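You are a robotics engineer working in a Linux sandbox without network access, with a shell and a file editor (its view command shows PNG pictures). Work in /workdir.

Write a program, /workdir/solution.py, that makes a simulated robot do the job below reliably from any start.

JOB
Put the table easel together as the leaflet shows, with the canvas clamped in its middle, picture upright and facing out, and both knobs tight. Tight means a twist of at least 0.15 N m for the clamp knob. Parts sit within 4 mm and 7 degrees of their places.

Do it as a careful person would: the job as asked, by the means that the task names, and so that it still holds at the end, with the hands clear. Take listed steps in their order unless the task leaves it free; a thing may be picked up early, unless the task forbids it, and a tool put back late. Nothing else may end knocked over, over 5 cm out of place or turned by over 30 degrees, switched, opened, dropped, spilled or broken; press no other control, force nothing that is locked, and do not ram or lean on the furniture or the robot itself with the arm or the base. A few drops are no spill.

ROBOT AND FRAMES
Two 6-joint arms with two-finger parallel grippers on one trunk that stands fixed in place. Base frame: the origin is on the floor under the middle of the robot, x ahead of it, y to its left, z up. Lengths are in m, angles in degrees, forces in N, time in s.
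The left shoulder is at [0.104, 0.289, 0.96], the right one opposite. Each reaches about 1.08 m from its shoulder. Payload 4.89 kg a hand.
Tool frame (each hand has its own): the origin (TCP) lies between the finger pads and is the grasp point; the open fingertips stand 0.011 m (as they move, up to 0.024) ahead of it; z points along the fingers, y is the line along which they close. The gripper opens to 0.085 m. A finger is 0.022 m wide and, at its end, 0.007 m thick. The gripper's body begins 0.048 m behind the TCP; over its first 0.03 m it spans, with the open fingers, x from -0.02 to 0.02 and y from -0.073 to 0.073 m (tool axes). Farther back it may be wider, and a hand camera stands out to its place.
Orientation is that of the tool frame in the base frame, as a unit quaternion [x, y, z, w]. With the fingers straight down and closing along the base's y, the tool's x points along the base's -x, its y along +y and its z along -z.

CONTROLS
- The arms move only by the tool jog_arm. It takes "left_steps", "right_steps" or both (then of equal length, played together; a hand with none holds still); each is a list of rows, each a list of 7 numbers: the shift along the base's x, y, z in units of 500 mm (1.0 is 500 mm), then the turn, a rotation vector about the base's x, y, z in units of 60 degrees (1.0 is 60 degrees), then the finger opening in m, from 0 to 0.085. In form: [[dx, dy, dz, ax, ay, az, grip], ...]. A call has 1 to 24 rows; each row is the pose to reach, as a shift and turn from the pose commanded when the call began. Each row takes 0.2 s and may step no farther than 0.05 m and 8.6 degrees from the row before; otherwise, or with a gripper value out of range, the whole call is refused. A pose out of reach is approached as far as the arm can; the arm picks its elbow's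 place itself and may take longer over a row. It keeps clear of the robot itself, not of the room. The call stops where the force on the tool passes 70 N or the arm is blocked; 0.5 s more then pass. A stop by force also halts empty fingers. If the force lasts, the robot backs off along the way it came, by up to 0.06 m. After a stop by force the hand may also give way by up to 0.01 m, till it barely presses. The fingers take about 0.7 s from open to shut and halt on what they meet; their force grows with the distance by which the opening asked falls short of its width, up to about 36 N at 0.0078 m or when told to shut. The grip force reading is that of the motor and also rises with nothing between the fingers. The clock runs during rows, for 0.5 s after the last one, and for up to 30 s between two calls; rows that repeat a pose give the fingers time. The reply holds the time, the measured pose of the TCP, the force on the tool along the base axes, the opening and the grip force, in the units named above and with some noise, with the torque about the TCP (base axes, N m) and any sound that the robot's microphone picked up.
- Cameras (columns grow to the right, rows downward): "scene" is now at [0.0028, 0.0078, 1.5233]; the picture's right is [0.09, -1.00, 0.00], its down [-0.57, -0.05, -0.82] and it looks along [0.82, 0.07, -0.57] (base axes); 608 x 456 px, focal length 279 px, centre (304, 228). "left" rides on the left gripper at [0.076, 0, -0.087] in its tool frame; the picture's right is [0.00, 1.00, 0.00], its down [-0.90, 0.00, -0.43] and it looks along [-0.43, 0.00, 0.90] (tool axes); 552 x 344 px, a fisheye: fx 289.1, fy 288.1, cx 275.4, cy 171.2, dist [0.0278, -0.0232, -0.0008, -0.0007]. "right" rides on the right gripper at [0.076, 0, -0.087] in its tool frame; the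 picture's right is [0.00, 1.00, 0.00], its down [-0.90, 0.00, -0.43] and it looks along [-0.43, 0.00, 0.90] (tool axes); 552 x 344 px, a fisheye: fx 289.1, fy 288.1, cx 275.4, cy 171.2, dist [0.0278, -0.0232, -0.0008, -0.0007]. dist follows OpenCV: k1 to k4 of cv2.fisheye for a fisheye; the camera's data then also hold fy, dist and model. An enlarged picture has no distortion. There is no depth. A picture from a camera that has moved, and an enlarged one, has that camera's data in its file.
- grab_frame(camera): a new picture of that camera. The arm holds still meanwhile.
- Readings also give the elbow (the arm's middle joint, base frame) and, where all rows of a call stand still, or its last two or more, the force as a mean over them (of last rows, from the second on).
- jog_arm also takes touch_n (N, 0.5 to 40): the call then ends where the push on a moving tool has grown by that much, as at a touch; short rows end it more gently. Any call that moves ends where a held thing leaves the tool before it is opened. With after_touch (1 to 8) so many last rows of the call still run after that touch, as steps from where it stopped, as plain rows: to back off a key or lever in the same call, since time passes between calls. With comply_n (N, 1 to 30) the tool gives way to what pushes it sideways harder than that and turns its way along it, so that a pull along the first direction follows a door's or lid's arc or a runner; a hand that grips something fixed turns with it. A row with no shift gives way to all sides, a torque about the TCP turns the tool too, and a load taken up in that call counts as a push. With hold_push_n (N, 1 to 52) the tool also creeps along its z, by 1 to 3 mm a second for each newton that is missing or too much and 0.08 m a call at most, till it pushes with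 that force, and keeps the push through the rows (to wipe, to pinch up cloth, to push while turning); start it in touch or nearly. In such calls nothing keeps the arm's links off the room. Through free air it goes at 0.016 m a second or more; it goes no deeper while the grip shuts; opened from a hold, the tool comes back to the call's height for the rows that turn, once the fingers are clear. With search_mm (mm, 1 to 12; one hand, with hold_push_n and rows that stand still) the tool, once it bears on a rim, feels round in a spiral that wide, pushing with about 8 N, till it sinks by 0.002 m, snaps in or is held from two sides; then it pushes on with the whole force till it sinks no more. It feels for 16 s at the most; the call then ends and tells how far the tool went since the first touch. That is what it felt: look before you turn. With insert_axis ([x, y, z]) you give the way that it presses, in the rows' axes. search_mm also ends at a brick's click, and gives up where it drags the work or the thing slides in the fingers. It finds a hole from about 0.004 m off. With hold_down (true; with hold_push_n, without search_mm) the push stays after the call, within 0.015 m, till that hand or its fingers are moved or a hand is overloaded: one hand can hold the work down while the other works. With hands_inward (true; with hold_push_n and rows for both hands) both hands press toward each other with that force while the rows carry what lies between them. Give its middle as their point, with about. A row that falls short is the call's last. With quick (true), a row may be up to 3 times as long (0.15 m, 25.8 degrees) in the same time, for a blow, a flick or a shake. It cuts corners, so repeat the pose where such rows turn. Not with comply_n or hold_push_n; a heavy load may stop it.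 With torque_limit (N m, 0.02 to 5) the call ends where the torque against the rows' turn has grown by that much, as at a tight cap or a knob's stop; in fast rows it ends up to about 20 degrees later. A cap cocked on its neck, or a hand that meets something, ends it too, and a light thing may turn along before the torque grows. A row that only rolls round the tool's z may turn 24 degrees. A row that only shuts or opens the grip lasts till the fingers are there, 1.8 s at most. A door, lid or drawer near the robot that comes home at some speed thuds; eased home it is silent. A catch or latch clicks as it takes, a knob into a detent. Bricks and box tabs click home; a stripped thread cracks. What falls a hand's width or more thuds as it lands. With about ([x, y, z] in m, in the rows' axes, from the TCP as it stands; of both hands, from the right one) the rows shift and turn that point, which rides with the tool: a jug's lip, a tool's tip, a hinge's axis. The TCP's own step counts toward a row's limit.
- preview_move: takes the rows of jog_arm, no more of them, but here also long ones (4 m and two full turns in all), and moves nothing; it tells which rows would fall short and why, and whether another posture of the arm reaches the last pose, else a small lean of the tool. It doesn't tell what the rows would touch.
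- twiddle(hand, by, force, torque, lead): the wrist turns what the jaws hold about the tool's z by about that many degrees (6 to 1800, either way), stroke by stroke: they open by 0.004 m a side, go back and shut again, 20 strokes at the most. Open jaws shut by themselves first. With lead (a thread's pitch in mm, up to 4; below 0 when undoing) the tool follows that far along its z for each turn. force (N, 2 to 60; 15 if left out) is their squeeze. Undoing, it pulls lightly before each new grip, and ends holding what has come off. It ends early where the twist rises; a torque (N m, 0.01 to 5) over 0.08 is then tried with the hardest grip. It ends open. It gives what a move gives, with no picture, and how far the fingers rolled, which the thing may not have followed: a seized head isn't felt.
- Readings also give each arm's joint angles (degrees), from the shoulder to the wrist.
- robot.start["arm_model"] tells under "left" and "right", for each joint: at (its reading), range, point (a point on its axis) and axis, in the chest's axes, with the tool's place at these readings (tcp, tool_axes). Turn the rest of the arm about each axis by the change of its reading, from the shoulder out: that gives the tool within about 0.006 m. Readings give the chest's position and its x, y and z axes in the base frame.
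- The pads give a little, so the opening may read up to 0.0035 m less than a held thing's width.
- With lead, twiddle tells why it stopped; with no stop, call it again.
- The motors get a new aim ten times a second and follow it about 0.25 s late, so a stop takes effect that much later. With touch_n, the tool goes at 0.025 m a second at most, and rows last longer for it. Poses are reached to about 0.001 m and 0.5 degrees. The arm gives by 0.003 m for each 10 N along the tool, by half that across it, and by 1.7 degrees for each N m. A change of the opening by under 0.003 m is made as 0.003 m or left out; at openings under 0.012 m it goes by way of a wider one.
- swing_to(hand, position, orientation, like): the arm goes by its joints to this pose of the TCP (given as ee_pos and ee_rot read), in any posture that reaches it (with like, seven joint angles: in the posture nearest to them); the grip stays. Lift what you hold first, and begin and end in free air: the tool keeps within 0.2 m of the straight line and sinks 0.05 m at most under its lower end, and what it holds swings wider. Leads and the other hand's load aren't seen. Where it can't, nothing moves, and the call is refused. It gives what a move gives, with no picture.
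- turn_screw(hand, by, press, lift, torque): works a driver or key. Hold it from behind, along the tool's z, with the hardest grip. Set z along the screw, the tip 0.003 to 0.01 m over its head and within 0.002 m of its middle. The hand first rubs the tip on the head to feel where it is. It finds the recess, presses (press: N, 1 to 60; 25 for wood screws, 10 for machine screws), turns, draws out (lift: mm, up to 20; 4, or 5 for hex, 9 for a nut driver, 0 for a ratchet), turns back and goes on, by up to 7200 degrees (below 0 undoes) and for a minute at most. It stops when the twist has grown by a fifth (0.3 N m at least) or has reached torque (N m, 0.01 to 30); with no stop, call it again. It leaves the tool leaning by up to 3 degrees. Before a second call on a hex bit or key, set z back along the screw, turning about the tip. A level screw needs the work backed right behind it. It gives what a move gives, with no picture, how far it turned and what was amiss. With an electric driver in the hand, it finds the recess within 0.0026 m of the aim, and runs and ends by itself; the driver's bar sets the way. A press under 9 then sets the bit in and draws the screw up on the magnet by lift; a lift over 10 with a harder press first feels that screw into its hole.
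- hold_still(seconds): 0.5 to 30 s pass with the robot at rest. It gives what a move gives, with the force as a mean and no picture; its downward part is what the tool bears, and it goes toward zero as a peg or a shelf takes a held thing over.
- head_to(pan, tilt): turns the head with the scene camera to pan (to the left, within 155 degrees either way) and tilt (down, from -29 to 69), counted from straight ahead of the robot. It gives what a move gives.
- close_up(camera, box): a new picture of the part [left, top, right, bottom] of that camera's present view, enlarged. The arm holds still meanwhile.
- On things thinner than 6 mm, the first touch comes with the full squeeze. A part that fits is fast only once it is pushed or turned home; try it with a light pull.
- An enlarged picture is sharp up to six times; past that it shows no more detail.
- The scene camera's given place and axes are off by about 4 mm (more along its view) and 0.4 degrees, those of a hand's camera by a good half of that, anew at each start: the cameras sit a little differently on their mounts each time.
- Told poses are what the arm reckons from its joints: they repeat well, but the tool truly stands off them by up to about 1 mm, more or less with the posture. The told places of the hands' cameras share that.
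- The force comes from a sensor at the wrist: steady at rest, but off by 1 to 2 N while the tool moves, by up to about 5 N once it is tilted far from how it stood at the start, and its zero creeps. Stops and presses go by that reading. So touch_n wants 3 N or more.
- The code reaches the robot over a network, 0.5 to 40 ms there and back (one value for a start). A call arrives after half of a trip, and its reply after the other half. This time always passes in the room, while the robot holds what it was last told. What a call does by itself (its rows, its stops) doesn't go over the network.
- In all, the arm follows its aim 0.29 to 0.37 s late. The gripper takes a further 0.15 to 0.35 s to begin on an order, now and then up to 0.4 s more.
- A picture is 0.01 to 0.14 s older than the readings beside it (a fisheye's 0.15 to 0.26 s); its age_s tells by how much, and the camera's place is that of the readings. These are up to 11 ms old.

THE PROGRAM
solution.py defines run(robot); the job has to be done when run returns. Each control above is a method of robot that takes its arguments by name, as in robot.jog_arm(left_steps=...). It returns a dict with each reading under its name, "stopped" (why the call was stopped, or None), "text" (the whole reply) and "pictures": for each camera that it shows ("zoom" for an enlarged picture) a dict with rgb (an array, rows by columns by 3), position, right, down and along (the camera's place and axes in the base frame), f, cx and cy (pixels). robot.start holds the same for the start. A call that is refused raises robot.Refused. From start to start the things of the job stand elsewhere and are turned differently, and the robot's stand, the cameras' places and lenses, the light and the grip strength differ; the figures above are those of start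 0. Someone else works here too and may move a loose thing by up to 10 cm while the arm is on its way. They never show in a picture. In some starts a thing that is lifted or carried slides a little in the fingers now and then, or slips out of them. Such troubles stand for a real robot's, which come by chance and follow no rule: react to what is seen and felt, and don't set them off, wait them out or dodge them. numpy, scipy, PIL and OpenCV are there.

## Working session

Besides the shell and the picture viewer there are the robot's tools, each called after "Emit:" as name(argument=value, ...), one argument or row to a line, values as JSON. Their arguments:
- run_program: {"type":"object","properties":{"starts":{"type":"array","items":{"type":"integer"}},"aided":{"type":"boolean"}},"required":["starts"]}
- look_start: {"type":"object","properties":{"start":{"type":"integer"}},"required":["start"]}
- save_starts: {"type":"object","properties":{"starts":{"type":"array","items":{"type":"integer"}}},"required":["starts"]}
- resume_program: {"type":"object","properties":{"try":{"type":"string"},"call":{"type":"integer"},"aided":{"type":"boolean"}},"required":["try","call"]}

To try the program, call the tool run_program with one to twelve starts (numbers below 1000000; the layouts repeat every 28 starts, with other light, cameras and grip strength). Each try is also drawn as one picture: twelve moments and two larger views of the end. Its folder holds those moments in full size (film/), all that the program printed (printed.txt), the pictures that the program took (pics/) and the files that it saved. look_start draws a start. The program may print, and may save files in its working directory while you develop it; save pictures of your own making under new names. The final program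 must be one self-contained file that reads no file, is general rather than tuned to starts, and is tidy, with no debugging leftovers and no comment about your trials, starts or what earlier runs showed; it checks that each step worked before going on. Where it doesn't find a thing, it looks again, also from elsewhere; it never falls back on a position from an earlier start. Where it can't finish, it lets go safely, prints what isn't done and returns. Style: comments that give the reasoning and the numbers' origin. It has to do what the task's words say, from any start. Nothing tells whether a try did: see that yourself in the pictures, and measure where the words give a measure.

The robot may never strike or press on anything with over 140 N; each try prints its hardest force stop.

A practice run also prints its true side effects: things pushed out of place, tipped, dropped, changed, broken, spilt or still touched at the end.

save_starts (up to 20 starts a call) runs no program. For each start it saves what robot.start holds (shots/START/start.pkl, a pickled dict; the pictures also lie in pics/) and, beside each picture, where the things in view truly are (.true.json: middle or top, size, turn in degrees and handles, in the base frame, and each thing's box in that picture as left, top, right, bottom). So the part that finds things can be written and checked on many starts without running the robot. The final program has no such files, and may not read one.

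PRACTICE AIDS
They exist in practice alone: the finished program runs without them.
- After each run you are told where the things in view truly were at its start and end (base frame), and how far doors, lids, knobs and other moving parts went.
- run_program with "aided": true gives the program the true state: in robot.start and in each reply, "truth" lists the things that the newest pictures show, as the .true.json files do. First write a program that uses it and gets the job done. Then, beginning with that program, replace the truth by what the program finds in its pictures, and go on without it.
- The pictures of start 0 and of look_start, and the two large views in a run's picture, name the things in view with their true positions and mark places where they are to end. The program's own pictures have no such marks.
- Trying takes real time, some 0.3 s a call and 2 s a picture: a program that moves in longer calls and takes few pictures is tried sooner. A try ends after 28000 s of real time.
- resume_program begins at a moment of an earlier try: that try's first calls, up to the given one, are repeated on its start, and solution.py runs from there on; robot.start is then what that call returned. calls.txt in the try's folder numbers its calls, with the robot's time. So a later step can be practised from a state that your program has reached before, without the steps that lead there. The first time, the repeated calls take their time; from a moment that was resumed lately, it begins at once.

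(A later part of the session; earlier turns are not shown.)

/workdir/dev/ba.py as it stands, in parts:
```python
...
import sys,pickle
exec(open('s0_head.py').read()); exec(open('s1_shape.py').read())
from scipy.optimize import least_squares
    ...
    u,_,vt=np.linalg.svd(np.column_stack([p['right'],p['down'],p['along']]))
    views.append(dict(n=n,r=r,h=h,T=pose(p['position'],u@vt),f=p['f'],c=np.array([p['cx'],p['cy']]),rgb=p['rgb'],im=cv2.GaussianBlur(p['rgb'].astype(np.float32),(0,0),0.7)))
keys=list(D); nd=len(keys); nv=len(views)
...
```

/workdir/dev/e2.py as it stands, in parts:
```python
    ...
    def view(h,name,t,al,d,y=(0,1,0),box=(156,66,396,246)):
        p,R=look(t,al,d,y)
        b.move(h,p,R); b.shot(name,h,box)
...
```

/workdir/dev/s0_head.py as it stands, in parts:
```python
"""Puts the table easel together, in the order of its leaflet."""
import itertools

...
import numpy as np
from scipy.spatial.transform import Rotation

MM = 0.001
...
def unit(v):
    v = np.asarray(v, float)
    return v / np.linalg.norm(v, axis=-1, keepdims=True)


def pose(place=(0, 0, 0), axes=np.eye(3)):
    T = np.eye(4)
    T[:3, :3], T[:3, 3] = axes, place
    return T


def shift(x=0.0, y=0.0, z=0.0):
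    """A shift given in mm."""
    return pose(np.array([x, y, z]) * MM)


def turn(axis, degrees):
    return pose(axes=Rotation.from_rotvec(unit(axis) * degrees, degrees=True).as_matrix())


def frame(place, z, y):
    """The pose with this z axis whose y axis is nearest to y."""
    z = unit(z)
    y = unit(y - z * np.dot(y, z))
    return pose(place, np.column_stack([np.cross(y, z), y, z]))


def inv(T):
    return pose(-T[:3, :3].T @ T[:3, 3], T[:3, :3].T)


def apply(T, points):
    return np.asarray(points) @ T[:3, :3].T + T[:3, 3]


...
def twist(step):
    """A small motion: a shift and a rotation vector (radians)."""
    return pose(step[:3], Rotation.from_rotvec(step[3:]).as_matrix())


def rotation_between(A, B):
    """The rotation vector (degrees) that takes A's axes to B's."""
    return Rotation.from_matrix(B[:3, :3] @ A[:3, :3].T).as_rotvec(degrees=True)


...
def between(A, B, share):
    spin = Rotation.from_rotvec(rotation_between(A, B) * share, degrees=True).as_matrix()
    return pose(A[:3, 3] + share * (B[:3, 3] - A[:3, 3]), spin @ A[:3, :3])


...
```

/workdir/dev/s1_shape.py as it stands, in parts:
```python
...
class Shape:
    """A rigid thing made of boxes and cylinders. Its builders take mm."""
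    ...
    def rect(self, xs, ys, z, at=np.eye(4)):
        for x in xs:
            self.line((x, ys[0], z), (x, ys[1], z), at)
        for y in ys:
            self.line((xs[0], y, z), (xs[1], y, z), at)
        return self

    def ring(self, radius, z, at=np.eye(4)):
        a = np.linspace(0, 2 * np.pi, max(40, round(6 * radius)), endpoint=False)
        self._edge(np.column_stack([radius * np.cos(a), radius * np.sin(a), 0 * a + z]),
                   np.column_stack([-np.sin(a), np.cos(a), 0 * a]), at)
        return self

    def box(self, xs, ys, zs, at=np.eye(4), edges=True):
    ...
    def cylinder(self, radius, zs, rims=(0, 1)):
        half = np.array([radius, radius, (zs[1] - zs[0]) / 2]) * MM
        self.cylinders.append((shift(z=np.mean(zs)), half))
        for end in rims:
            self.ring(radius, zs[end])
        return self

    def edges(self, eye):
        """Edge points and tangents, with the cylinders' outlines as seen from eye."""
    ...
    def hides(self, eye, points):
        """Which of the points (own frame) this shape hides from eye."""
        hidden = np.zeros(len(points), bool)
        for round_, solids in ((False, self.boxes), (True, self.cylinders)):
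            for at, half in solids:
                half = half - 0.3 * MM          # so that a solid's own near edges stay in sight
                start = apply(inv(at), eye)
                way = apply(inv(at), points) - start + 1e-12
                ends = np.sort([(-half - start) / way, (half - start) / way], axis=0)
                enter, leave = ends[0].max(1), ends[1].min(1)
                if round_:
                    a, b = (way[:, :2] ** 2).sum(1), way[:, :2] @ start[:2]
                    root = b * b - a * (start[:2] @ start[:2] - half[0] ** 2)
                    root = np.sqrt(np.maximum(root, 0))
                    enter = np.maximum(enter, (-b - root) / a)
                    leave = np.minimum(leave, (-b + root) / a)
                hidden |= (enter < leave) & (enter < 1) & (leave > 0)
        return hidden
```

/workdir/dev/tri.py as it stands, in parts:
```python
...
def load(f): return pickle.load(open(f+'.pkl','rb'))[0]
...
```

```bash
cd /workdir/dev; ls ../runs/005_start0/pics | wc -l
python3 - <<'EOF'
s=open('s1_shape.py').read()
s=s.replace('''        return hidden

''','''        return hidden

    def balls(self):
        """Balls (x, y, z, radius) that fill the shape, to stand for it while it is carried."""
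        balls = []
        for at, half in self.boxes + self.cylinders:
            radius = min(half.min(), 20 * MM)
            steps = [np.linspace(radius - h, h - radius, int((h - radius) / (5 * MM) + 1.9))
                     for h in half]
            centres = apply(at, list(itertools.product(*steps)))
            balls.append(np.column_stack([centres, np.full(len(centres), radius)]))
        return np.vstack(balls)

    def corners(self):
        signs = np.array(list(itertools.product((-1, 1), repeat=3)))
        return np.vstack([apply(at, signs * half) for at, half in self.boxes + self.cylinders])


class Solids:
    """Placed shapes, stacked so that many balls can be tested against them at once."""

    def __init__(self, placed):
        solids = [(T @ at, half, round_) for shape, T in placed
                  for round_, group in ((False, shape.boxes), (True, shape.cylinders))
                  for at, half in group]
        self.into = np.array([inv(at)[:3] for at, _, _ in solids])
        self.half = np.array([half for _, half, _ in solids])
        self.round = np.array([round_ for _, _, round_ in solids])

    def clearance(self, balls):
        """The smallest distance from the balls to a solid; negative where they overlap."""
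        local = np.abs(self.into[:, :, :3] @ balls[:, :3].T + self.into[:, :, 3:])
        local[self.round, 0] = np.hypot(local[self.round, 0], local[self.round, 1])
        local[self.round, 1] = local[self.round, 0] * 0
        out = local - self.half[:, :, None]
        distance = np.sqrt((np.maximum(out, 0) ** 2).sum(1)) + np.minimum(out.max(1), 0)
        return (distance - balls[:, 3]).min()


def placed_balls(T, balls):
    return np.column_stack([apply(T, balls[:, :3]), balls[:, 3]])


def ball_clearance(a, b):
    return (cdist(a[:, :3], b[:, :3]) - a[:, 3:] - b[:, 3]).min()


def balls_hide(balls, eye, points):
    """Which of the points the balls hide from eye. A camera's own housing hides nothing."""
    centres = balls[:, :3] - eye
    length = np.linalg.norm(points - eye, axis=1)[:, None]
    along = (points - eye) / length @ centres.T
    across = (centres ** 2).sum(1) - along ** 2
    return ((across < balls[:, 3] ** 2) & (along > 15 * MM) & (along < length)).any(1)

''')
open('s1_shape.py','w').write(s)
s=open('s0_head.py').read()
s=s.replace("from scipy.spatial.transform","from scipy.spatial.distance import cdist\nfrom scipy.spatial.transform").replace("import itertools","import functools\nimport itertools")
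open('s0_head.py','w').write(s)
EOF
cat > s2_parts.py <<'EOF'
# ---------------------------------------------------------------------------
# The kit and its table. All sizes are in mm, measured by triangulation in
# enlarged pictures. Each part is drawn as it sits in the easel: x to the back,
# y to the left, z up along the uprights.
# ---------------------------------------------------------------------------

BOARD_HEIGHT = 0.742                        # the parts board's top over the floor, m
TABLE = -12                                 # the table's top, from the board's top
SPAN = 55                                   # from the easel's middle to each upright
BLOCK = shift(51.6, 0, 65.3) @ turn(Y, 10)  # top of the base's leaning block, between its sockets
CUP_RECESS = shift(-22.2, 0, 21)            # middle of the recess's rim in the base
SOCKET_DEPTH = 40
UPRIGHT_LENGTH, STUD_END, PEG_HOLE = 274.2, 300, 78
BAR = 16                                    # thickness of the ledge and the clamp without the lip
CANVAS_HEIGHT, RAIL_THICKNESS, KNOB_HEIGHT, CUP_HEIGHT = 130, 12, 16, 42
ALONG_HOLE = turn(Y, -90)                   # turns a z axis to point out of an upright's front


class Pinch:
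    """Two opposite faces that the pads can take.

    at: their middle, with y from one face to the other; size: their extent along at's x and z.
    """

    def __init__(self, width, at, size):
        self.width, self.at, self.size = width * MM, at, np.array(size) * MM


def box_pinch(axis, xs, ys, zs):
    span = np.array([xs, ys, zs], float)
    at = shift(*span.mean(1)) @ (turn(Z, 90), np.eye(4), turn(X, 90))[axis]
    size = np.abs(at[:3, :3].T @ np.ptp(span, axis=1))
    return Pinch(size[1], at, size[[0, 2]])


def round_pinches(radius, zs, by_ends):
    """A cylinder is taken across any diameter, on a strip 4 mm wide, or by its two ends."""
    middle, length = shift(z=np.mean(zs)), zs[1] - zs[0]
    pinches = [Pinch(2 * radius, middle @ turn(Z, a), (4, length)) for a in range(0, 180, 15)]
    if by_ends:
        pinches.append(Pinch(by_ends, shift(z=zs[1] - by_ends / 2) @ turn(X, 90), (radius, radius)))
    return pinches


class Kind:
    """A sort of part: its shape, where it can be taken, and the turns that leave it the same."""

    def __init__(self, name, shape, pinches=(), turns=(0,)):
        self.name, self.shape, self.pinches = name, shape, pinches
        self.twins = [turn(Z, a) for a in turns]
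        self.round = len(turns) > 2
        self.corners = shape.corners()
        self.middle = (self.corners.min(0) + self.corners.max(0)) / 2


def bar_with_lip(name, half_length, lip_zs, whole_zs):
    """The ledge and the clamp: a bar with two slots and a lip along its front."""
    xs, lip_xs, ys = (-32.5, 16.1), (-32.5, -27.5), (-half_length, half_length)
    shape = Shape().box(xs, ys, (0, BAR)).box(lip_xs, ys, lip_zs)
    for y, z in itertools.product((-SPAN, SPAN), (0, BAR)):
        shape.rect((-7.9, 7.9), (y - 11.9, y + 11.9), z)
    return Kind(name, shape, [box_pinch(0, xs, ys, (0, BAR)),
                              box_pinch(2, (-32.5, -10), ys, whole_zs),
                              box_pinch(2, (-20, 16.1), ys, (0, BAR))])


def kinds():
    any_turn = range(0, 360, 15)

    board = Shape().box((-160, 160), (-410, 410), (TABLE, 0))
    board.box((-135, -105), (-75, 75), (0, 28))                     # holder of the pegs
    board.box((9.3, 24.7), (-320, -220), (0, 7))                    # batten for the clamp
    for xs in ((88.5, 100.2), (119.8, 131.5)):                      # rack of the canvas
        board.box(xs, (-330, -230), (0, 22))
    for x in (-75, 75):                                             # battens under the uprights
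        board.box((x - 6, x + 6), (125, 225), (0, 8))

    base = Shape().box((-52.1, 124.7), (-94.9, 94.9), (1, 21))
    base.box((-18, 18), (-84.9, 84.9), (-50, 0), BLOCK).ring(20.5, 0, CUP_RECESS)
    for y in (-SPAN, SPAN):
        base.rect((-7.15, 7.15), (y - 11.2, y + 11.2), 0, BLOCK)

    wood = (-6.9, 6.9), (-10.9, 10.9), (0, UPRIGHT_LENGTH)
    upright = Shape().box(*wood).cylinder(3, (UPRIGHT_LENGTH, STUD_END), rims=(1,))
    for face in (-6.9, 6.9):
        upright.ring(3.7, face, shift(z=PEG_HOLE) @ ALONG_HOLE)

    peg = Shape().cylinder(7, (0, 20)).cylinder(3.5, (-18, 0), rims=())
    peg.cylinder(2.2, (-20, -18), rims=(0,))

    bar = (-11, 11), (-75, 75), (0, RAIL_THICKNESS)
    rail = Shape().box(*bar)
    for y, z in itertools.product((-SPAN, SPAN), (0, RAIL_THICKNESS)):
        rail.ring(3.75, z, shift(y=y))

    sheet = (-8, 8), (-80, 80), (0, CANVAS_HEIGHT)
    knob = Shape().cylinder(13.8, (4, KNOB_HEIGHT)).cylinder(8, (0, 4), rims=(0,))
    knob.ring(3.2, KNOB_HEIGHT).ring(3.2, 0)
    return (Kind("board", board), Kind("base", base),
            Kind("upright", upright, [box_pinch(axis, *wood) for axis in (1, 0)], (0, 180)),
            Kind("peg", peg, round_pinches(7, (0, 20), None), any_turn),
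            bar_with_lip("ledge", 100, (BAR, 23), (0, 23)),
            Kind("canvas", Shape().box(*sheet), [box_pinch(0, *sheet)]),
            bar_with_lip("clamp", 78, (-7, 0), (-7, BAR)),
            Kind("top rail", rail, [box_pinch(axis, *bar) for axis in (0, 2)], (0, 180)),
            Kind("knob", knob, round_pinches(13.8, (4, KNOB_HEIGHT), KNOB_HEIGHT), any_turn),
            Kind("cup", Shape().cylinder(20, (0, CUP_HEIGHT)),
                 round_pinches(20, (0, CUP_HEIGHT), CUP_HEIGHT), any_turn))


BOARD, BASE, UPRIGHT, PEG, LEDGE, CANVAS, CLAMP, RAIL, KNOB, CUP = kinds()

# Where the board's holders present the parts, from the middle of its top. These
# are first guesses: each part is looked at before it is taken.
PRESENTED = [(BASE, shift()),
             (UPRIGHT, shift(-150, 145, 15) @ turn(Y, 90)),
             (UPRIGHT, shift(-150, 205, 15) @ turn(Y, 90)),
             (PEG, shift(-120, -50, 26)), (PEG, shift(-120, 50, 26)),
             (LEDGE, shift(-30, 284.3) @ turn(Z, 90)),
             (CANVAS, shift(110, -280)),
             (RAIL, shift(-30, 365) @ turn(Z, 90))]

# What else stands about the board and is to be kept clear of.
ROOM = Shape()
ROOM.box((-187, 385), (-1300, 450), (-80, TABLE), edges=False)              # table
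ROOM.box((380, 600), (-1300, 1300), (-80, 1200), edges=False)               # wall
ROOM.box((-900, 385), (480, 1300), (-80, 60), edges=False)                  # side table, laden
for leaflet_ys in ((5, 440), (-1260, -820)):                                # leaning leaflets
    ROOM.box((0, 15), leaflet_ys, (0, 310), shift(166, 0, TABLE) @ turn(Y, 27), edges=False)
ROOM.box((-162, 162), (-1300, -433), (TABLE, 1), edges=False)               # the other kit's board
ROOM.box((-42, -18), (-500, -472), (0, 46), edges=False)                    # ... and its parts
ROOM.box((48, 92), (-510, -442), (0, 72), edges=False)
ROOM.box((-135, 95), (-1300, -534), (0, 102), edges=False)


EOF
cat > s3_arm.py <<'EOF'
# ---------------------------------------------------------------------------
# The arms: lengths from robot.start["arm_model"], outlines from pictures of one
# hand taken by the other. Joint angles are the six that move, in degrees.
# ---------------------------------------------------------------------------

OTHER = {"left": "right", "right": "left"}
SIDE = {"left": 1, "right": -1}
UPPER_ARM, FOREARM, WRIST_OUT, WRIST_ON, WRIST_TO_TCP = 0.425, 0.392, 0.134, 0.100, 0.242
WIDE_OPEN = 0.085
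# The joints' ranges, less a reserve; the elbow never quite straight, the wrist never flipped.
JOINT_LOW = np.array([-80, -40, 13, -40, 12, -171])
JOINT_HIGH = np.array([80, 100, 155, 255, 165, 171])


def arm_root(hand):
    return np.array([0.06, SIDE[hand] * 0.42, 0.96])


def solve_arm(hand, T):
    """Joint angles for tool poses (..., 4, 4); NaN where the arm can't take the pose."""
    side, x, z = SIDE[hand], T[..., :3, 0], T[..., :3, 2]
    wrist = T[..., :3, 3] - WRIST_TO_TCP * z - arm_root(hand)
    with np.errstate(invalid="ignore"):
        heading = (np.arctan2(wrist[..., 1], wrist[..., 0])
                   + side * np.arcsin(WRIST_OUT / np.hypot(wrist[..., 0], wrist[..., 1])))
        ahead = np.stack([np.cos(heading), np.sin(heading), 0 * heading], -1)
        q5 = np.arccos(-side * (z * np.cross(Z, ahead)).sum(-1))
        pitch = np.arctan2((z * ahead).sum(-1), z[..., 2]) - np.pi / 2
        link = np.sin(pitch)[..., None] * ahead + np.cos(pitch)[..., None] * Z
        far, high = ((wrist - WRIST_ON * link) * ahead).sum(-1), (wrist - WRIST_ON * link)[..., 2]
        q3 = np.arccos((far ** 2 + high ** 2 - UPPER_ARM ** 2 - FOREARM ** 2)
                       / (2 * UPPER_ARM * FOREARM))
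    q2 = np.arctan2(far, high) - np.arctan2(FOREARM * np.sin(q3), UPPER_ARM + FOREARM * np.cos(q3))
    q4 = (q2 + q3 + np.pi / 2 - pitch + 1.3) % (2 * np.pi) - 1.3
    q6 = -side * np.arctan2((x * np.cross(link, z)).sum(-1), -(x * link).sum(-1))
    q = np.degrees(np.stack([-side * heading, q2, q3, q4, q5, q6], -1))
    return np.where(((q >= JOINT_LOW) & (q <= JOINT_HIGH)).all(-1, keepdims=True), q, np.nan)


def strain(q):
    """Grows as joints near their ends or a singular posture; infinite out of reach."""
    reserve = np.minimum(q - JOINT_LOW, JOINT_HIGH - q)
    return np.nan_to_num((np.maximum(0, 1 - reserve / 25) ** 2).sum(-1), nan=np.inf)


def arm_at(hand, q):
    """The tool's pose at these joint angles, and balls round the links with 5 mm to spare."""
    side = SIDE[hand]
    q1, q2, q3, q4, q5, q6 = np.radians(q)
    ahead = np.array([np.cos(q1), -side * np.sin(q1), 0])
    inward = np.array([-np.sin(q1), -side * np.cos(q1), 0])

    def leaning(from_vertical):
        return np.sin(from_vertical) * ahead + np.cos(from_vertical) * Z

    link = leaning(q2 + q3 - q4 + np.pi / 2)
    elbow = arm_root(hand) + UPPER_ARM * leaning(q2)
    forearm_end = elbow + FOREARM * leaning(q2 + q3)
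    corner = forearm_end + WRIST_OUT * inward
    wrist = corner + WRIST_ON * link
    z = np.sin(q5) * leaning(q2 + q3 - q4 + np.pi) + np.cos(q5) * inward
    x = -np.cos(q6) * link + side * np.sin(q6) * np.cross(z, link)
    capsules = [(arm_root(hand) + 0.138 * inward, elbow + 0.138 * inward, 0.068, 6),
                (elbow, forearm_end, 0.052, 10),
                (forearm_end - 0.02 * inward, corner, 0.047, 5),
                (corner - 0.025 * link, wrist, 0.047, 4),
                (wrist - 0.025 * z, wrist + 0.08 * z, 0.045, 4)]
    balls = np.vstack([np.linspace([*a, radius], [*b, radius], n) for a, b, radius, n in capsules])
    return pose(wrist + WRIST_TO_TCP * z, np.column_stack([x, np.cross(z, x), z])), balls


def fingertip(opening):
    """How far the fingertips stand ahead of the TCP: they swing on links 57 mm long."""
    return 0.011 + 0.055 * (np.sqrt(1 - (opening / 0.1143 - 0.0876) ** 2) - 0.755)


@functools.lru_cache(maxsize=None)
def hand_balls(opening):
    """Balls that fill the gripper and its camera at this opening, in the tool's frame."""
    tip, half, share = fingertip(opening) / MM, opening / 2 / MM, opening / WIDE_OPEN
    finger = [(x, half + 3.5, tip - z, 3.5) for x in (-7.5, 0, 7.5) for z in (3.5, 11, 18, 26, 34)]
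    finger += [(x, half + y, tip - 1.2, 1.2) for x in (-9.8, 9.8) for y in (1.2, 5.8)]
    finger += [(x, half + 8.5, tip - z, 5.5) for x in (-3, 3) for z in (12, 21, 30)]
    for x in (-1, 1):
        finger += list(np.linspace((7 * x, half + 15 + 8 * share, tip - 48, 9),
                                   (8 * x, 60 + 5 * share, -72 - 18 * share, 10), 5))
        finger += list(np.linspace((11 * x, half + 8, tip - 45, 7), (13 * x, 14, -78, 7), 4))
    body = [(0, 0, -69, 20), (0, 24, -88, 22), (0, -24, -88, 22), (0, 0, -132, 41), (0, 0, -155, 41),
            (82, 0, -105, 20), (55, 0, -119, 10), (-44, 8, -103, 18), (-44, -8, -103, 18)]
    return np.vstack([finger, np.array(finger) * (1, -1, 1, 1), body]) * MM


EOF
cat > s4_vision.py <<'EOF'
# ---------------------------------------------------------------------------
# Seeing: the edges of the known shapes are fitted to enlarged pictures
# ---------------------------------------------------------------------------

class Thing:
    """A part in the room. While a hand holds it, grasp is the tool's pose in the part's frame."""

    def __init__(self, kind, place=None):
        self.kind, self.place = kind, place
        self.hand = self.grasp = self.pinch = None
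        self.fitted = False

    def middle(self):
        return apply(self.place, self.kind.middle)

    def corners(self):
        return apply(self.place, self.kind.corners)


def camera_pose(picture):
    axes = np.column_stack([picture["right"], picture["down"], picture["along"]])
    return pose(picture["position"], Rotation.from_matrix(axes).as_matrix())


class View:
    """An enlarged (hence undistorted) picture, and where the robot's own body was in it."""

    def __init__(self, camera, picture, correction, robot_balls):
        self.camera, self.robot_balls = camera, robot_balls
        self.place = camera_pose(picture) @ correction
        self.focal = picture["f"]
        self.centre = np.array([picture["cx"], picture["cy"]]) - 0.5
        self.rgb = np.asarray(picture["rgb"])[..., :3].astype(np.float32)
        # The root makes edges in shade count about as much as edges in the light.
        self.tones = cv2.GaussianBlur(np.sqrt(self.rgb + 8), (0, 0), 0.8)
        self.size = np.array(self.rgb.shape[1::-1])
        step = self.tones[:, 2:] - self.tones[:, :-2]
        self.grain = max(0.03, np.median(np.linalg.norm(step, axis=2)))

    def project(self, points):
        """Pixels and depths of points."""
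        local = apply(inv(self.place), points)
        depth = np.maximum(local[..., 2], 1e-4)
        return local[..., :2] / depth[..., None] * self.focal + self.centre, depth

    def shows(self, points, things):
        """Which of the points are in the picture and hidden by neither robot nor things."""
        pixels, depth = self.project(points)
        shown = (depth > 0.03) & (pixels > 4).all(1) & (pixels < self.size - 5).all(1)
        shown[shown] = in_sight(self.place[:3, 3], points[shown], things, self.robot_balls)
        return shown

    def sample(self, image, pixels):
        pixels = pixels.astype(np.float32)
        return cv2.remap(image, pixels[..., 0], pixels[..., 1], cv2.INTER_LINEAR,
                         borderMode=cv2.BORDER_REPLICATE)


def in_sight(eye, points, things, robot_balls):
    free = ~balls_hide(robot_balls, eye, points)
    for thing in things:
        if free.any():
            back = inv(thing.place)
            free[free] = ~thing.kind.shape.hides(apply(back, eye), apply(back, points[free]))
    return free


class Doubt:
    """How far some things, or the cameras of some views, may be off.

    mm and degrees are standard deviations along and about the axes of `about`
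    (for cameras: their own). The fit finds step, in units of these.
    """

    def __init__(self, members, mm, degrees, about=None):
        self.members = members
        self.sigma = np.r_[np.ones(3) * mm * MM, np.ones(3) * np.radians(degrees)]
        self.step = np.zeros(6)
        self.of_camera = isinstance(members[0], View)
        if about is None and not self.of_camera:
            about = pose(members[0].middle())
        self.about = about

    def motion(self):
        return twist(self.step * self.sigma)

    def advance(self, step):
        before = inv(self.motion())
        self.step = self.step + step
        for member in self.members:
            if self.of_camera:
                member.place = member.place @ before @ self.motion()
            else:
                member.place = self.about @ self.motion() @ before @ inv(self.about) @ member.place

    def effect(self, view, thing, points, slopes):
        """Pixels by which a unit step moves the thing's edge points across their edges."""
        if (view if self.of_camera else thing) not in self.members:
            return np.zeros((len(points), 6))
        about, sign = (view.place, -1) if self.of_camera else (self.about, 1)
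        slopes = slopes @ about[:3, :3]
        return sign * np.hstack([slopes, np.cross(apply(inv(about), points), slopes)]) * self.sigma


class Marks:
    """For the visible edge points of things: the picture's edges that lie across from them."""

    PER_POINT = 4

    def __init__(self, views, things, world, doubts, spread):
        found = [self.of(view, thing, world, doubts, spread) for view in views for thing in things]
        found = [columns for columns in found if columns]
        empty = [np.zeros((0, n)) for n in (6 * len(doubts), self.PER_POINT, self.PER_POINT, 1)]
        self.effect, self.offset, self.weight, self.per_mm = map(np.vstack, zip(empty, *found))

    def of(self, view, thing, world, doubts, spread):
        points, tangents = thing.kind.shape.edges(apply(inv(thing.place), view.place[:3, 3]))
        points, tangents = apply(thing.place, points), tangents @ thing.place[:3, :3].T
        pixels, depth = view.project(points)
        run = view.project(points + tangents * MM)[0] - pixels
        length = np.linalg.norm(run, axis=1)
        # About one point for each 5 px of edge.
        keep = np.diff(np.cumsum(np.minimum(length / 5, 1)) // 1, prepend=0) > 0
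        keep[keep] = view.shows(points[keep], world)
        if not keep.any():
            return None
        points, pixels, depth, run = points[keep], pixels[keep], depth[keep], unit(run[keep])
        across = run[:, ::-1] * (1, -1)
        slopes = np.column_stack([across * view.focal, -((pixels - view.centre) * across).sum(1)])
        slopes = slopes / depth[:, None] @ view.place[:3, :3].T
        effect = np.hstack([doubt.effect(view, thing, points, slopes) for doubt in doubts]
                           + [np.zeros((len(points), 0))])

        reach = np.clip(spread * np.linalg.norm(effect, axis=1), 0, 60)[:, None] + 5
        offsets = np.arange(-int(reach.max()) - 2, int(reach.max()) + 3.0)
        line = pixels[:, None] + offsets[:, None] * across[:, None]
        tones = sum(view.sample(view.tones, line + aside * run[:, None]) for aside in (-2, 0, 2)) / 3
        change = np.linalg.norm(tones[:, 2:] - tones[:, :-2], axis=2)
        before, at, after = change[:, :-2], change[:, 1:-1], change[:, 2:]
        # Peaks of the change, placed between pixels by a parabola. The faint halo
        # that sharpening leaves beside a strong edge is no edge of its own.
        offset = offsets[2:-2] + 0.5 * (before - after) / np.minimum(before - 2 * at + after, -1e-6)
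        nearby = cv2.dilate(at, np.ones((1, 7), np.uint8))
        peak = (at >= before) & (at > after) & (at > 0.3 * nearby) & (np.abs(offsets[2:-2]) <= reach)
        weight = np.where(peak, at ** 2 / (at ** 2 + (3 * view.grain) ** 2), 0)
        best = np.argsort(-weight * np.sqrt(at) / (1 + (offset / reach) ** 2), 1)[:, :self.PER_POINT]
        return (effect, np.take_along_axis(offset, best, 1), np.take_along_axis(weight, best, 1),
                (view.focal * MM / depth)[:, None])

    def nearness(self, moves, blur):
        """How well each edge point, moved by so many pixels, meets each of its marks."""
        return self.weight * np.exp(-0.5 * ((self.offset - moves[..., None]) / blur) ** 2)

    def refine(self, step, so_far, blur):
        """One round of least squares on the nearest marks, held back by the doubts' sizes."""
        near = self.nearness(self.effect @ step, blur)
        target = np.take_along_axis(self.offset, near.argmax(1)[:, None], 1)[:, 0]
        # Neighbouring points share their errors, so each counts as if it were 1.5 px unsure.
        weighted = self.effect * near.max(1)[:, None] / 1.5 ** 2
        return np.linalg.solve(weighted.T @ self.effect + np.eye(len(step)),
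                               weighted.T @ target - so_far)

    def search(self, so_far):
        """The step that fits best among many that are drawn within the doubt."""
        blur = max(2.0, 0.2 * np.median(np.linalg.norm(self.effect, axis=1)))
        random = np.random.default_rng(0)
        steps = random.normal(size=(1200, len(so_far))) * random.uniform(0.2, 1.5, (1200, 1))
        some = slice(None, None, 1 + len(self.effect) // 300)
        misses = self.offset[some] - (steps @ self.effect[some].T)[..., None]
        scores = (self.weight[some] / (1 + (misses / blur) ** 2)).max(2).sum(1)
        results = []
        for step in [0 * so_far, *steps[np.argsort(-scores)[:12]]]:
            for width in np.geomspace(1.5 * blur, 1.2, 8):
                step = self.refine(step, so_far, width)
            score = self.nearness(self.effect @ step, 1.2).max(1).sum()
            results.append((score - 0.5 * ((step + so_far) ** 2).sum(), step))
        return max(results, key=lambda result: result[0])[1]


def fit(views, things, world, doubts):
    """Moves the doubts' members until the things' edges lie on the pictures' edges.

    The doubts are first searched one by one, in their order, then refined together.
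    A camera is searched on the things that aren't themselves much in doubt.
    """
    loose = [thing for doubt in doubts if not doubt.of_camera and doubt.sigma[:3].max() > 1.5 * MM
             for thing in doubt.members]
    for doubt in doubts:
        if doubt.of_camera:
            marks = Marks(doubt.members, [t for t in things if t not in loose], world, [doubt], 3)
        else:
            marks = Marks(views, doubt.members, world, [doubt], 3)
            loose = [thing for thing in loose if thing not in doubt.members]
        if len(marks.effect) >= 10:
            doubt.advance(marks.search(doubt.step))
    for blurs in ((4, 3, 2.5, 2), (2, 1.5, 1.2, 1, 1)):
        marks = Marks(views, things, world, doubts, 0.3)
        so_far = np.concatenate([doubt.step for doubt in doubts])
        step = 0 * so_far
        for blur in blurs:
            step = marks.refine(step, so_far, blur)
        for doubt, part in zip(doubts, step.reshape(-1, 6)):
            doubt.advance(part)


def support(views, thing, world):
    """The share of the thing's visible edge points that the pictures bear out, and their number."""
    marks = Marks(views, [thing], world, [], 0)
    near = marks.nearness(np.zeros(len(marks.offset)), np.maximum(1.2, 0.4 * marks.per_mm))
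    return (near.max(1).mean() if len(near) else 0.0), len(near)


EOF
```

```text
38
```

```bash
cd /workdir/dev; python3 - <<'EOF'
s=open('s1_shape.py').read()
a=s.index('    def clearance(self, balls):'); b=s.index('def placed_balls')
s=s[:a]+'''    def distances(self, balls):
        """For each ball the distance to the nearest solid; negative where they overlap."""
        local = np.abs(self.into[:, :, :3] @ balls[:, :3].T + self.into[:, :, 3:])
        local[self.round, 0] = np.hypot(local[self.round, 0], local[self.round, 1])
        local[self.round, 1] = 0
        out = local - self.half[:, :, None]
        distance = np.sqrt((np.maximum(out, 0) ** 2).sum(1)) + np.minimum(out.max(1), 0)
        return distance.min(0) - balls[:, 3]

    def clearance(self, balls):
        return self.distances(balls).min()


'''+s[b:]
open('s1_shape.py','w').write(s)
s=open('s2_parts.py').read()
s=s.replace("        self.corners = shape.corners()\n","        self.corners, self.balls = shape.corners(), shape.balls()\n")
open('s2_parts.py','w').write(s)
EOF
cat > s5_rig.py <<'EOF'
# ---------------------------------------------------------------------------
# The robot: moving clear of everything, and taking pictures
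# ---------------------------------------------------------------------------

class Setback(Exception):
    """A step went wrong; it can be tried afresh."""


class Lost(Setback):
    """A part is no longer in the fingers."""


def in_order(costs, most):
    """Indices of the lowest finite costs."""
    return [i for i in np.argsort(costs)[:most] if np.isfinite(costs[i])]


class Rig:
    """The robot and what it knows of the things around it."""

    def __init__(self, robot):
        self.robot, self.reading = robot, robot.start
        self.lenses = robot.start["pictures"]
        self.aim = {hand: self.tool(hand) for hand in SIDE}
        self.opening = {hand: WIDE_OPEN for hand in SIDE}
        self.mount = {hand: inv(self.tool(hand)) @ camera_pose(self.lenses[hand]) for hand in SIDE}
        self.head = camera_pose(self.lenses["scene"])
        self.correction = {camera: np.eye(4) for camera in self.lenses}
        self.board, self.things = Thing(BOARD), []
        self.random = np.random.default_rng(0)

    # -- readings --

    def tool(self, hand):
        axes = Rotation.from_quat(self.reading[hand + "_ee_rot"]).as_matrix()
        return pose(self.reading[hand + "_ee_pos"], axes)

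    def joints(self, hand):
        return np.delete(self.reading[hand + "_joint angles"], 2)   # the third doesn't move

    def width(self, hand):
        return min(WIDE_OPEN, max(0, round(self.reading[hand + "_grip_width"], 3)))

    def force(self, hand):
        return np.array(self.reading[hand + "_force"])

    def held(self, hand):
        return next((thing for thing in self.things if thing.hand == hand), None)

    def seen(self):
        """All things whose place is known."""
        return [thing for thing in [self.board, *self.things] if thing.place is not None]

    # -- what is in the way --

    def solids(self, but=()):
        return Solids([(ROOM, self.board.place)]
                      + [(thing.kind.shape, thing.place) for thing in self.seen()
                         if not thing.hand and thing not in but])

    def body(self, hand, q=None, opening=None, load=True):
        """Balls round an arm with its hand and load, as it stands or at the joint angles q."""
        tool, links = arm_at(hand, self.joints(hand) if q is None else q)
        tool = self.tool(hand) if q is None else tool
        balls = [links, placed_balls(tool, hand_balls(opening or self.width(hand)))]
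        thing = self.held(hand)
        if thing and load:
            balls.append(placed_balls(tool @ inv(thing.grasp.tool), thing.kind.balls))
        return np.vstack(balls)

    def room_for(self, hand):
        """A function that tells how much room the arm has at given joint angles."""
        solids, other = self.solids(), self.body(OTHER[hand])

        def room(q):
            balls = self.body(hand, q)
            return min(solids.clearance(balls), ball_clearance(balls, other))
        return room

    # -- moving --

    def play(self, hand, poses, **options):
        """Sends tool poses as rows. Returns why the robot stopped, if it did."""
        for first in range(0, len(poses), 24):
            start, rows = self.aim[hand], poses[first:first + 24]
            steps = [[*((T - start)[:3, 3] / 0.5).tolist(), *(rotation_between(start, T) / 60).tolist(),
                      float(self.opening[hand])] for T in rows]
            self.aim[hand] = rows[-1]
            self.note(hand, self.robot.jog_arm(**{hand + "_steps": steps}, **options))
            if self.reading["stopped"]:
                break
        return self.reading["stopped"]

    def note(self, hand, reading):
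        self.reading = reading
        if reading["stopped"]:
            self.aim[hand] = self.tool(hand)
        for thing in self.things:
            if thing.hand:
                thing.place = self.tool(thing.hand) @ inv(thing.grasp.tool)
                # The pads give by up to 3.5 mm; fingers that close farther are empty.
                if self.width(thing.hand) < thing.grasp.pinch.width - 9 * MM:
                    thing.hand = None
                    raise Lost(thing)

    def line(self, hand, goal, pace=20, rest=2, **options):
        """Moves straight from the last aim, by so many mm a row, then rests for some rows."""
        distance, degrees = gap(self.aim[hand], goal)
        count = max(1, int(np.ceil(max(distance / (pace * MM), degrees / min(7, max(1, pace / 2))))))
        poses = [between(self.aim[hand], goal, (k + 1) / count) for k in range(count)]
        return self.play(hand, poses + [goal] * rest, **options)

    def glide(self, hand, goal, pace=20, **options):
        """A straight move that ends in free air, where the reading is the best aim to go on from."""
        stopped = self.line(hand, goal, pace, **options)
        self.aim[hand] = self.tool(hand)
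        return stopped

    def set_fingers(self, hand, opening):
        self.opening[hand] = min(opening, WIDE_OPEN)
        self.play(hand, [self.aim[hand]])

    def travel(self, hand, goal):
        """Goes to a pose along a way on which arm and load keep clear of everything."""
        start, end = self.joints(hand), solve_arm(hand, goal)
        if np.isnan(end).any():
            raise Setback(f"the {hand} arm can't reach a pose")
        way = self.plan(hand, start, end)
        pace = 30 if self.held(hand) else 42
        for a, b in zip(way, way[1:]):
            fine = [arm_at(hand, q)[0] for q in np.linspace(a, b, 9)]
            distance, degrees = np.max([gap(A, B) for A, B in zip(fine, fine[1:])], axis=0) * 8
            count = int(max(distance / (pace * MM), degrees / 7, np.abs(b - a).max() / 8)) + 1
            poses = [arm_at(hand, q)[0] for q in np.linspace(a, b, count + 1)[1:]]
            if b is end:
                poses[-1:] = [goal] * 3
            if self.play(hand, poses):
                raise Setback(f"the {hand} arm was stopped on its way")
        self.aim[hand] = self.tool(hand)
        if gap(self.tool(hand), goal)[0] > 5 * MM:
            raise Setback(f"the {hand} arm fell short")

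    def plan(self, hand, start, end):
        """Joint angles to pass through: straight if that is free, else by random stations."""
        room = self.room_for(hand)
        sweep = np.array([1, 1, 0.65, 0.35, 0.3, 0.2]) * np.radians(1)  # m a degree, at the most
        tight = [(q, min(room(q), 20 * MM) - 2 * MM) for q in (start, end)]

        def free(a, b):
            # 20 mm of room is wanted, since the arm cuts corners; near an end, what that end has.
            length, gone = np.abs(b - a) @ sweep + 1e-9, 0
            while gone < length:
                q = a + (b - a) * gone / length
                wanted = min(20 * MM, *(has + 0.08 * np.abs(q - at) @ sweep for at, has in tight))
                spare = room(q) - wanted
                if spare < 0:
                    return False
                gone += spare + 8 * MM
            return True

        if free(start, end):
            return [start, end]
        trees = [[start]], [[end]]
        for attempt in range(600):
            spread = 6 + attempt / 8
            station = (start + (end - start) * self.random.uniform(-0.1, 1.1)
                       + self.random.normal(size=6) * spread * (0.6, 0.7, 1, 1.3, 1, 1.3))
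            station = np.clip(station, JOINT_LOW, JOINT_HIGH)
            if room(station) < 25 * MM:
                continue
            joined = []
            for tree in trees:
                near = sorted(tree, key=lambda way: np.abs(way[-1] - station) @ sweep + 0.1 * len(way))
                joined.append(next((way for way in near[:3] if free(way[-1], station)), None))
                if joined[-1]:
                    tree.append(joined[-1] + [station])
            if all(joined):
                return joined[0] + [station] + joined[1][::-1]
        raise Setback(f"no free way for the {hand} arm")

    def park(self, hand):
        """Fingers down, beside the robot and out of the head camera's view of the board."""
        self.travel(hand, frame((0.47, SIDE[hand] * 0.5, 1.08), -Z, Y))

    # -- looking --

    def camera_place(self, camera):
        return self.head if camera == "scene" else self.tool(camera) @ self.mount[camera]

    def snap(self, camera, points):
        """An enlarged picture of the part of the camera's view that holds these points."""
        lens = self.lenses[camera]
        local = apply(inv(self.camera_place(camera)), points)
        aside = np.hypot(local[:, 0], local[:, 1]) + 1e-9
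        off_axis = np.minimum(np.arctan2(aside, local[:, 2]), 1.0)
        radius = off_axis if lens.get("model") == "fisheye" else np.tan(off_axis)
        pixels = local[:, :2] * (lens["f"] * radius / aside)[:, None] + (lens["cx"], lens["cy"])
        size = np.array(lens["rgb"].shape[1::-1])
        half = np.maximum(np.ptp(pixels, axis=0) / 2 + 4, size / 12)    # six times at the most
        middle = np.clip((pixels.min(0) + pixels.max(0)) / 2, size / 12, size - size / 12)
        box = np.r_[np.maximum(middle - half, 0), np.minimum(middle + half, size)]
        reply = self.robot.close_up(camera=camera, box=[int(edge) for edge in box])
        balls = np.vstack([self.body(hand, load=False) for hand in SIDE])
        balls[:, 3] += 2 * MM
        return View(camera, reply["pictures"]["zoom"], self.correction[camera], balls)

    def watch(self, hand, points, direction, distances=(0.17, 0.21, 0.26), roll=None, avoid=None):
        """Puts a hand's camera where it sees the points, looking about along direction."""
        count, middle = 4000, np.mean(points, axis=0)
        along = unit(unit(direction) + self.random.normal(size=(count, 3))
                     * self.random.uniform(0, 0.6, (count, 1)))
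        right = unit(np.cross(along, self.random.normal(size=(count, 3))))
        distance = self.random.choice(distances, count)
        cameras = np.tile(np.eye(4), (count, 1, 1))
        cameras[:, :3] = np.stack([right, np.cross(along, right), along,
                                   middle - along * distance[:, None]], -1)
        # The points are to show 8 degrees over the picture's middle, clear of the fingers.
        tools = cameras @ turn(X, -8) @ inv(self.mount[hand])
        q = solve_arm(hand, tools)
        costs = (strain(q) + 12 * (1 - along @ unit(direction)) + 3 * distance
                 + np.abs(np.nan_to_num(q) - self.joints(hand)).sum(1) / 600)
        if roll is not None:
            costs += 2 * (1 - right @ unit(roll))
        room, other = self.room_for(hand), self.body(OTHER[hand], load=False)
        choices = []
        for i in in_order(costs, 400):
            if room(q[i]) > 20 * MM and (avoid is None
                                         or ball_clearance(self.body(hand, q[i]), avoid) > 20 * MM):
                shown = in_sight(cameras[i, :3, 3], points, self.seen(), other).mean()
                choices.append((costs[i] - 6 * shown, i))
                if len(choices) == 25:
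                    break
        if not choices:
            raise Setback(f"no place for the {hand} camera")
        self.travel(hand, tools[min(choices)[1]])


def cube(middle, mm):
    """The corners of a cube that reaches so far each way from middle."""
    return middle + np.array(list(itertools.product((-mm, mm), repeat=3))) * MM


EOF
cat > s6_survey.py <<'EOF'
# ---------------------------------------------------------------------------
# Finding the board and calibrating the cameras on it
# ---------------------------------------------------------------------------

def plan_view(view, centre, half_size, height, cell):
    """The picture laid on a level plane: colours on a grid of cells, rows along x."""
    xs, ys = (np.arange(-half, half, cell) + middle for half, middle in zip(half_size, centre))
    grid = np.stack([*np.meshgrid(xs, ys, indexing="ij"), np.full((len(xs), len(ys)), height)], -1)
    pixels, _ = view.project(grid)
    inside = ((pixels > 0) & (pixels < view.size - 1)).all(-1)
    return grid, view.sample(view.rgb, pixels), inside


def guess_board(view):
    """The board's pose, roughly, from the pattern of beech-coloured parts on it."""
    cell = 4 * MM
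    grid, colours, inside = plan_view(view, (0.85, 0.2), (0.5, 0.8), BOARD_HEIGHT + 0.018, cell)
    warmth = np.where(inside, np.log((colours[..., 0] + 8) / (colours[..., 2] + 8)), 0)
    spots = np.mgrid[-0.2:0.2:cell, -0.45:0.45:cell].transpose(1, 2, 0)
    wood = Solids([(BOARD.shape, shift())] + [(kind.shape, at) for kind, at in PRESENTED
                                              if kind is not CANVAS])
    flat = np.column_stack([spots.reshape(-1, 2), np.tile((0.01, 0), (spots[..., 0].size, 1))])
    pattern = (wood.distances(flat) < 0).reshape(spots.shape[:2]).astype(np.float32)
    matches = []
    for yaw in np.arange(-30, 30.1, 2):
        spin = cv2.getRotationMatrix2D((pattern.shape[1] / 2, pattern.shape[0] / 2), yaw, 1)
        scores = cv2.matchTemplate(warmth.astype(np.float32),
                                   cv2.warpAffine(pattern, spin, pattern.shape[::-1]),
                                   cv2.TM_CCOEFF_NORMED)
        row, column = np.unravel_index(scores.argmax(), scores.shape)
        matches.append((scores.max(), yaw, *(grid[row, column, :2] - spots[0, 0])))
    _, yaw, x, y = max(matches)
    return pose((x, y, BOARD_HEIGHT)) @ turn(Z, yaw)


def find_board(rig):
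    """Sets the board and the parts in its holders, as the head camera sees them."""
    parts = [Thing(kind) for kind, _ in PRESENTED]
    fixed = [rig.board, *parts]
    table = np.array(list(itertools.product((0.6, 1.1), (-0.3, 0.65), (BOARD_HEIGHT,))))
    for pan, tilt in ((10, 42), (-10, 35), (30, 50)):
        rig.reading = rig.robot.head_to(pan=pan, tilt=tilt)
        rig.reading = rig.robot.hold_still(seconds=0.5)
        rig.head = camera_pose(rig.robot.grab_frame(camera="scene")["pictures"]["scene"])
        view = rig.snap("scene", table)
        rig.board.place = guess_board(view)
        for part, (_, at) in zip(parts, PRESENTED):
            part.place = rig.board.place @ at
        fit([view], fixed, fixed, [Doubt(fixed, (8, 8, 4), (0.3, 0.3, 1.5), rig.board.place)])
        if support([view], parts[0], fixed)[0] > 0.4:
            rig.things = parts
            return
    raise Setback("the parts board wasn't found")


def calibrate(rig):
    """Finds how each camera really sits, and with that the true places of board and parts.

    A camera's offset turns with the hand while the board stays, so views from
    several sides and rolls tell the two apart.
    """
    board, fixed = rig.board, rig.seen()
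    shots = {"left": [((-30, 290, 10), (0.5, 0, -1), Y), ((-20, 130, 20), (0.4, -0.8, -1), X),
                      ((0, 0, 30), (1, -0.3, -0.7), -Z), ((0, 30, 30), (0.5, -0.3, -1), Y)],
             "right": [((0, -20, 30), (0.7, 1, -1), -X), ((-10, -20, 30), (1, 0.4, -0.7), Y),
                       ((50, -260, 30), (1, 0, -0.8), Z), ((50, -260, 30), (0.5, 0.2, -1), Y)]}
    views = {}
    for hand, wanted in shots.items():
        views[hand] = []
        for spot, direction, roll in wanted:
            spot = apply(board.place, np.array(spot) * MM)
            rig.watch(hand, cube(spot, 5), direction, (0.28, 0.31), roll)
            views[hand].append(rig.snap(hand, spot + (cube(0 * spot, 95) * (1, 1, 0.3))))
        rig.park(hand)
    views["scene"] = [rig.snap("scene", apply(board.place, cube(0 * Z, 1) * (150, 250, 30)))]
    every = sum(views.values(), [])
    for view in every:      # first each view by itself, to start the joint fit close by
        before = view.place
        fit([view], fixed, fixed, [Doubt([view], 5, 0.5)])
        view.first_fit, view.place = view.place, before
    mounts = {camera: Doubt(views[camera], *((5, 0.5) if camera == "scene" else (3, 0.3)))
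              for camera in views}
    doubts = [Doubt(fixed, (8, 8, 4), (0.15, 0.15, 1), board.place), *mounts.values(),
              *(Doubt([view], 0.5, 0.04) for view in every)]
    fit_together(every, fixed, doubts)
    for camera, doubt in mounts.items():
        rig.correction[camera] = rig.correction[camera] @ doubt.motion()
    return every


EOF
python3 - <<'EOF'
s=open('/workdir/dev/s6_survey.py').read()
a=s.index("    for view in every:      # first each"); b=s.index("    for camera, doubt in mounts.items():")
s=s[:a]+'''    mounts = {camera: Doubt(views[camera], *((5, 0.5) if camera == "scene" else (3, 0.3)))
              for camera in views}
    doubts = [Doubt(fixed, (6, 6, 4), (0.15, 0.15, 0.7), board.place), *mounts.values(),
              *(Doubt([view], 0.5, 0.04) for view in every)]
    for _ in range(2):
        fit(every, fixed, fixed, doubts)
'''+s[b:]
open('/workdir/dev/s6_survey.py','w').write(s)
s=open('/workdir/dev/s4_vision.py').read()
s=s.replace('''    A camera is searched on the things that aren't themselves much in doubt.
    """
    loose = [thing for doubt in doubts if not doubt.of_camera and doubt.sigma[:3].max() > 1.5 * MM
             for thing in doubt.members]
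''','''    A camera is searched on the things whose own search isn't still to come.
    """
    loose = [thing for doubt in doubts if not doubt.of_camera and not doubt.slight
             for thing in doubt.members]
''').replace('''    for doubt in doubts:
        if doubt.of_camera:
            marks''','''    for doubt in doubts:
        if doubt.slight:
            continue
        if doubt.of_camera:
            marks''').replace('''        self.step = np.zeros(6)
''','''        self.step = np.zeros(6)
        self.slight = np.max(mm) <= 0.5 and np.max(degrees) <= 0.3      # needs no search
''')
open('/workdir/dev/s4_vision.py','w').write(s)
EOF
cat > dbg.py <<'EOF'
# ---- development only ----
import time as _time, pickle as _pickle
from PIL import Image as _Image
np.set_printoptions(suppress=True, precision=2, linewidth=200)
_n=[0]; _rig=[None]; SAVE=True
def log(*a):
    r=_rig[0]
    print(f"[{r.reading['time'] if r else 0:.0f}s c{getattr(r,'calls',0)}]",*a,flush=True)
def rel(T,B=None):
    B=_rig[0].board.place if B is None else B
    D=inv(B)@T; return f"{(D[:3,3]*1000).round(2)} r{Rotation.from_matrix(D[:3,:3]).as_rotvec(degrees=True).round(2)}"
def overlay(view,things,world):
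    im=np.ascontiguousarray((255*(view.rgb/255)**0.8).astype(np.uint8))
    for t in things:
        p,_=t.kind.shape.edges(apply(inv(t.place),view.place[:3,3])); p=apply(t.place,p)[::2]
        for u in view.project(p[view.shows(p,world)])[0]: im[int(round(u[1])),int(round(u[0]))]=(0,255,0) if not t.hand else (0,255,255)
    return im
_fit=fit
def fit(views,things,world,doubts):
    _fit(views,things,world,doubts)
    if SAVE:
        for v in views:
            if not hasattr(v,'tag'): v.tag='x'
            _Image.fromarray(overlay(v,things,world)).save(f'v{v.tag}.jpg',quality=92)
_snap=Rig.snap
def snap(self,camera,points):
    v=_snap(self,camera,points); _n[0]+=1; v.tag=f'{_n[0]:03d}_{camera}_c{self.calls}'; return v
Rig.snap=snap
class _Robot:
    def __init__(s,robot,rig): s._r=robot; s._rig=rig; s.start=robot.start; s.Refused=robot.Refused
    def __getattr__(s,name):
        f=getattr(s._r,name)
        def g(**kw):
            t=_time.time(); r=f(**kw); s._rig.calls+=1; s._rig.spent[name]=s._rig.spent.get(name,0)+_time.time()-t
            if 'truth' in r:
                s._rig.truth=r['truth']
            if r.get('stopped'): log('STOP',name,r['stopped'][:160])
            for k in r:
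                if 'sound' in k or 'hear' in k: log('SOUND',k,r[k])
            return r
        return g
_init=Rig.__init__
def init(self,robot):
    self.calls=0; self.spent={}; self.truth=robot.start.get('truth',[]); _rig[0]=self; _init(self,_Robot(robot,self))
Rig.__init__=init
def save_state(rig,name='state.pkl'):
    st=dict(board=rig.board.place,correction=rig.correction,mount=rig.mount,head=rig.head,opening=rig.opening,aim=rig.aim,calls=rig.calls,
        lenses={c:{k:(v if k!='rgb' else np.zeros(v.shape,np.uint8)) for k,v in l.items()} for c,l in rig.lenses.items()},
        things=[(t.kind.name,t.place,t.hand,None if not t.hand else (t.grasp.tool,t.kind.pinches.index(t.grasp.pinch)),t.fitted) for t in rig.things])
    _pickle.dump(st,open(name,'wb')); log('saved',name)
def load_state(robot,path):
    st=_pickle.load(open(path,'rb')); robot.start['pictures']=st['lenses']; rig=Rig(robot)
    for k in('correction','mount','head','opening','aim','calls'): setattr(rig,k,st[k])
    rig.board.place=st['board']; K={k.name:k for k in(BASE,UPRIGHT,PEG,LEDGE,CANVAS,CLAMP,RAIL,KNOB,CUP)}
    for n,p,h,g,f in st['things']:
        t=Thing(K[n],p); t.hand=h; t.fitted=f
        if h: t.grasp=Grasp(t.kind.pinches[g[1]],g[0])
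        rig.things.append(t)
    return rig
EOF
cat > build.py <<'EOF'
import sys,glob
parts=sorted(glob.glob('/workdir/dev/s[0-9]*_*.py'))+['/workdir/dev/'+f for f in sys.argv[1:]]
open('/workdir/solution.py','w').write(''.join(open(p).read() for p in parts))
EOF
cat > t1.py <<'EOF'
def run(robot):
    t=_time.time(); rig=Rig(robot)
    for hand in SIDE:
        rig.glide(hand, frame((0.47, SIDE[hand] * 0.5, 1.08), -Z, Y), 42)
    find_board(rig); log('board',rel(rig.board.place,np.eye(4)))
    views=calibrate(rig); log('board',rel(rig.board.place,np.eye(4)))
    for c in rig.correction: log(c,rel(rig.correction[c],np.eye(4)))
    for v in views: log(v.tag,int(v.focal),np.round([support([v],t,rig.seen())[0] for t in rig.seen()],2))
    save_state(rig); log(rig.spent,_time.time()-t,_time.process_time())
EOF
python3 build.py dbg.py t1.py; cd ..; python3 -c "import solution"
```

```text
(no output)
```

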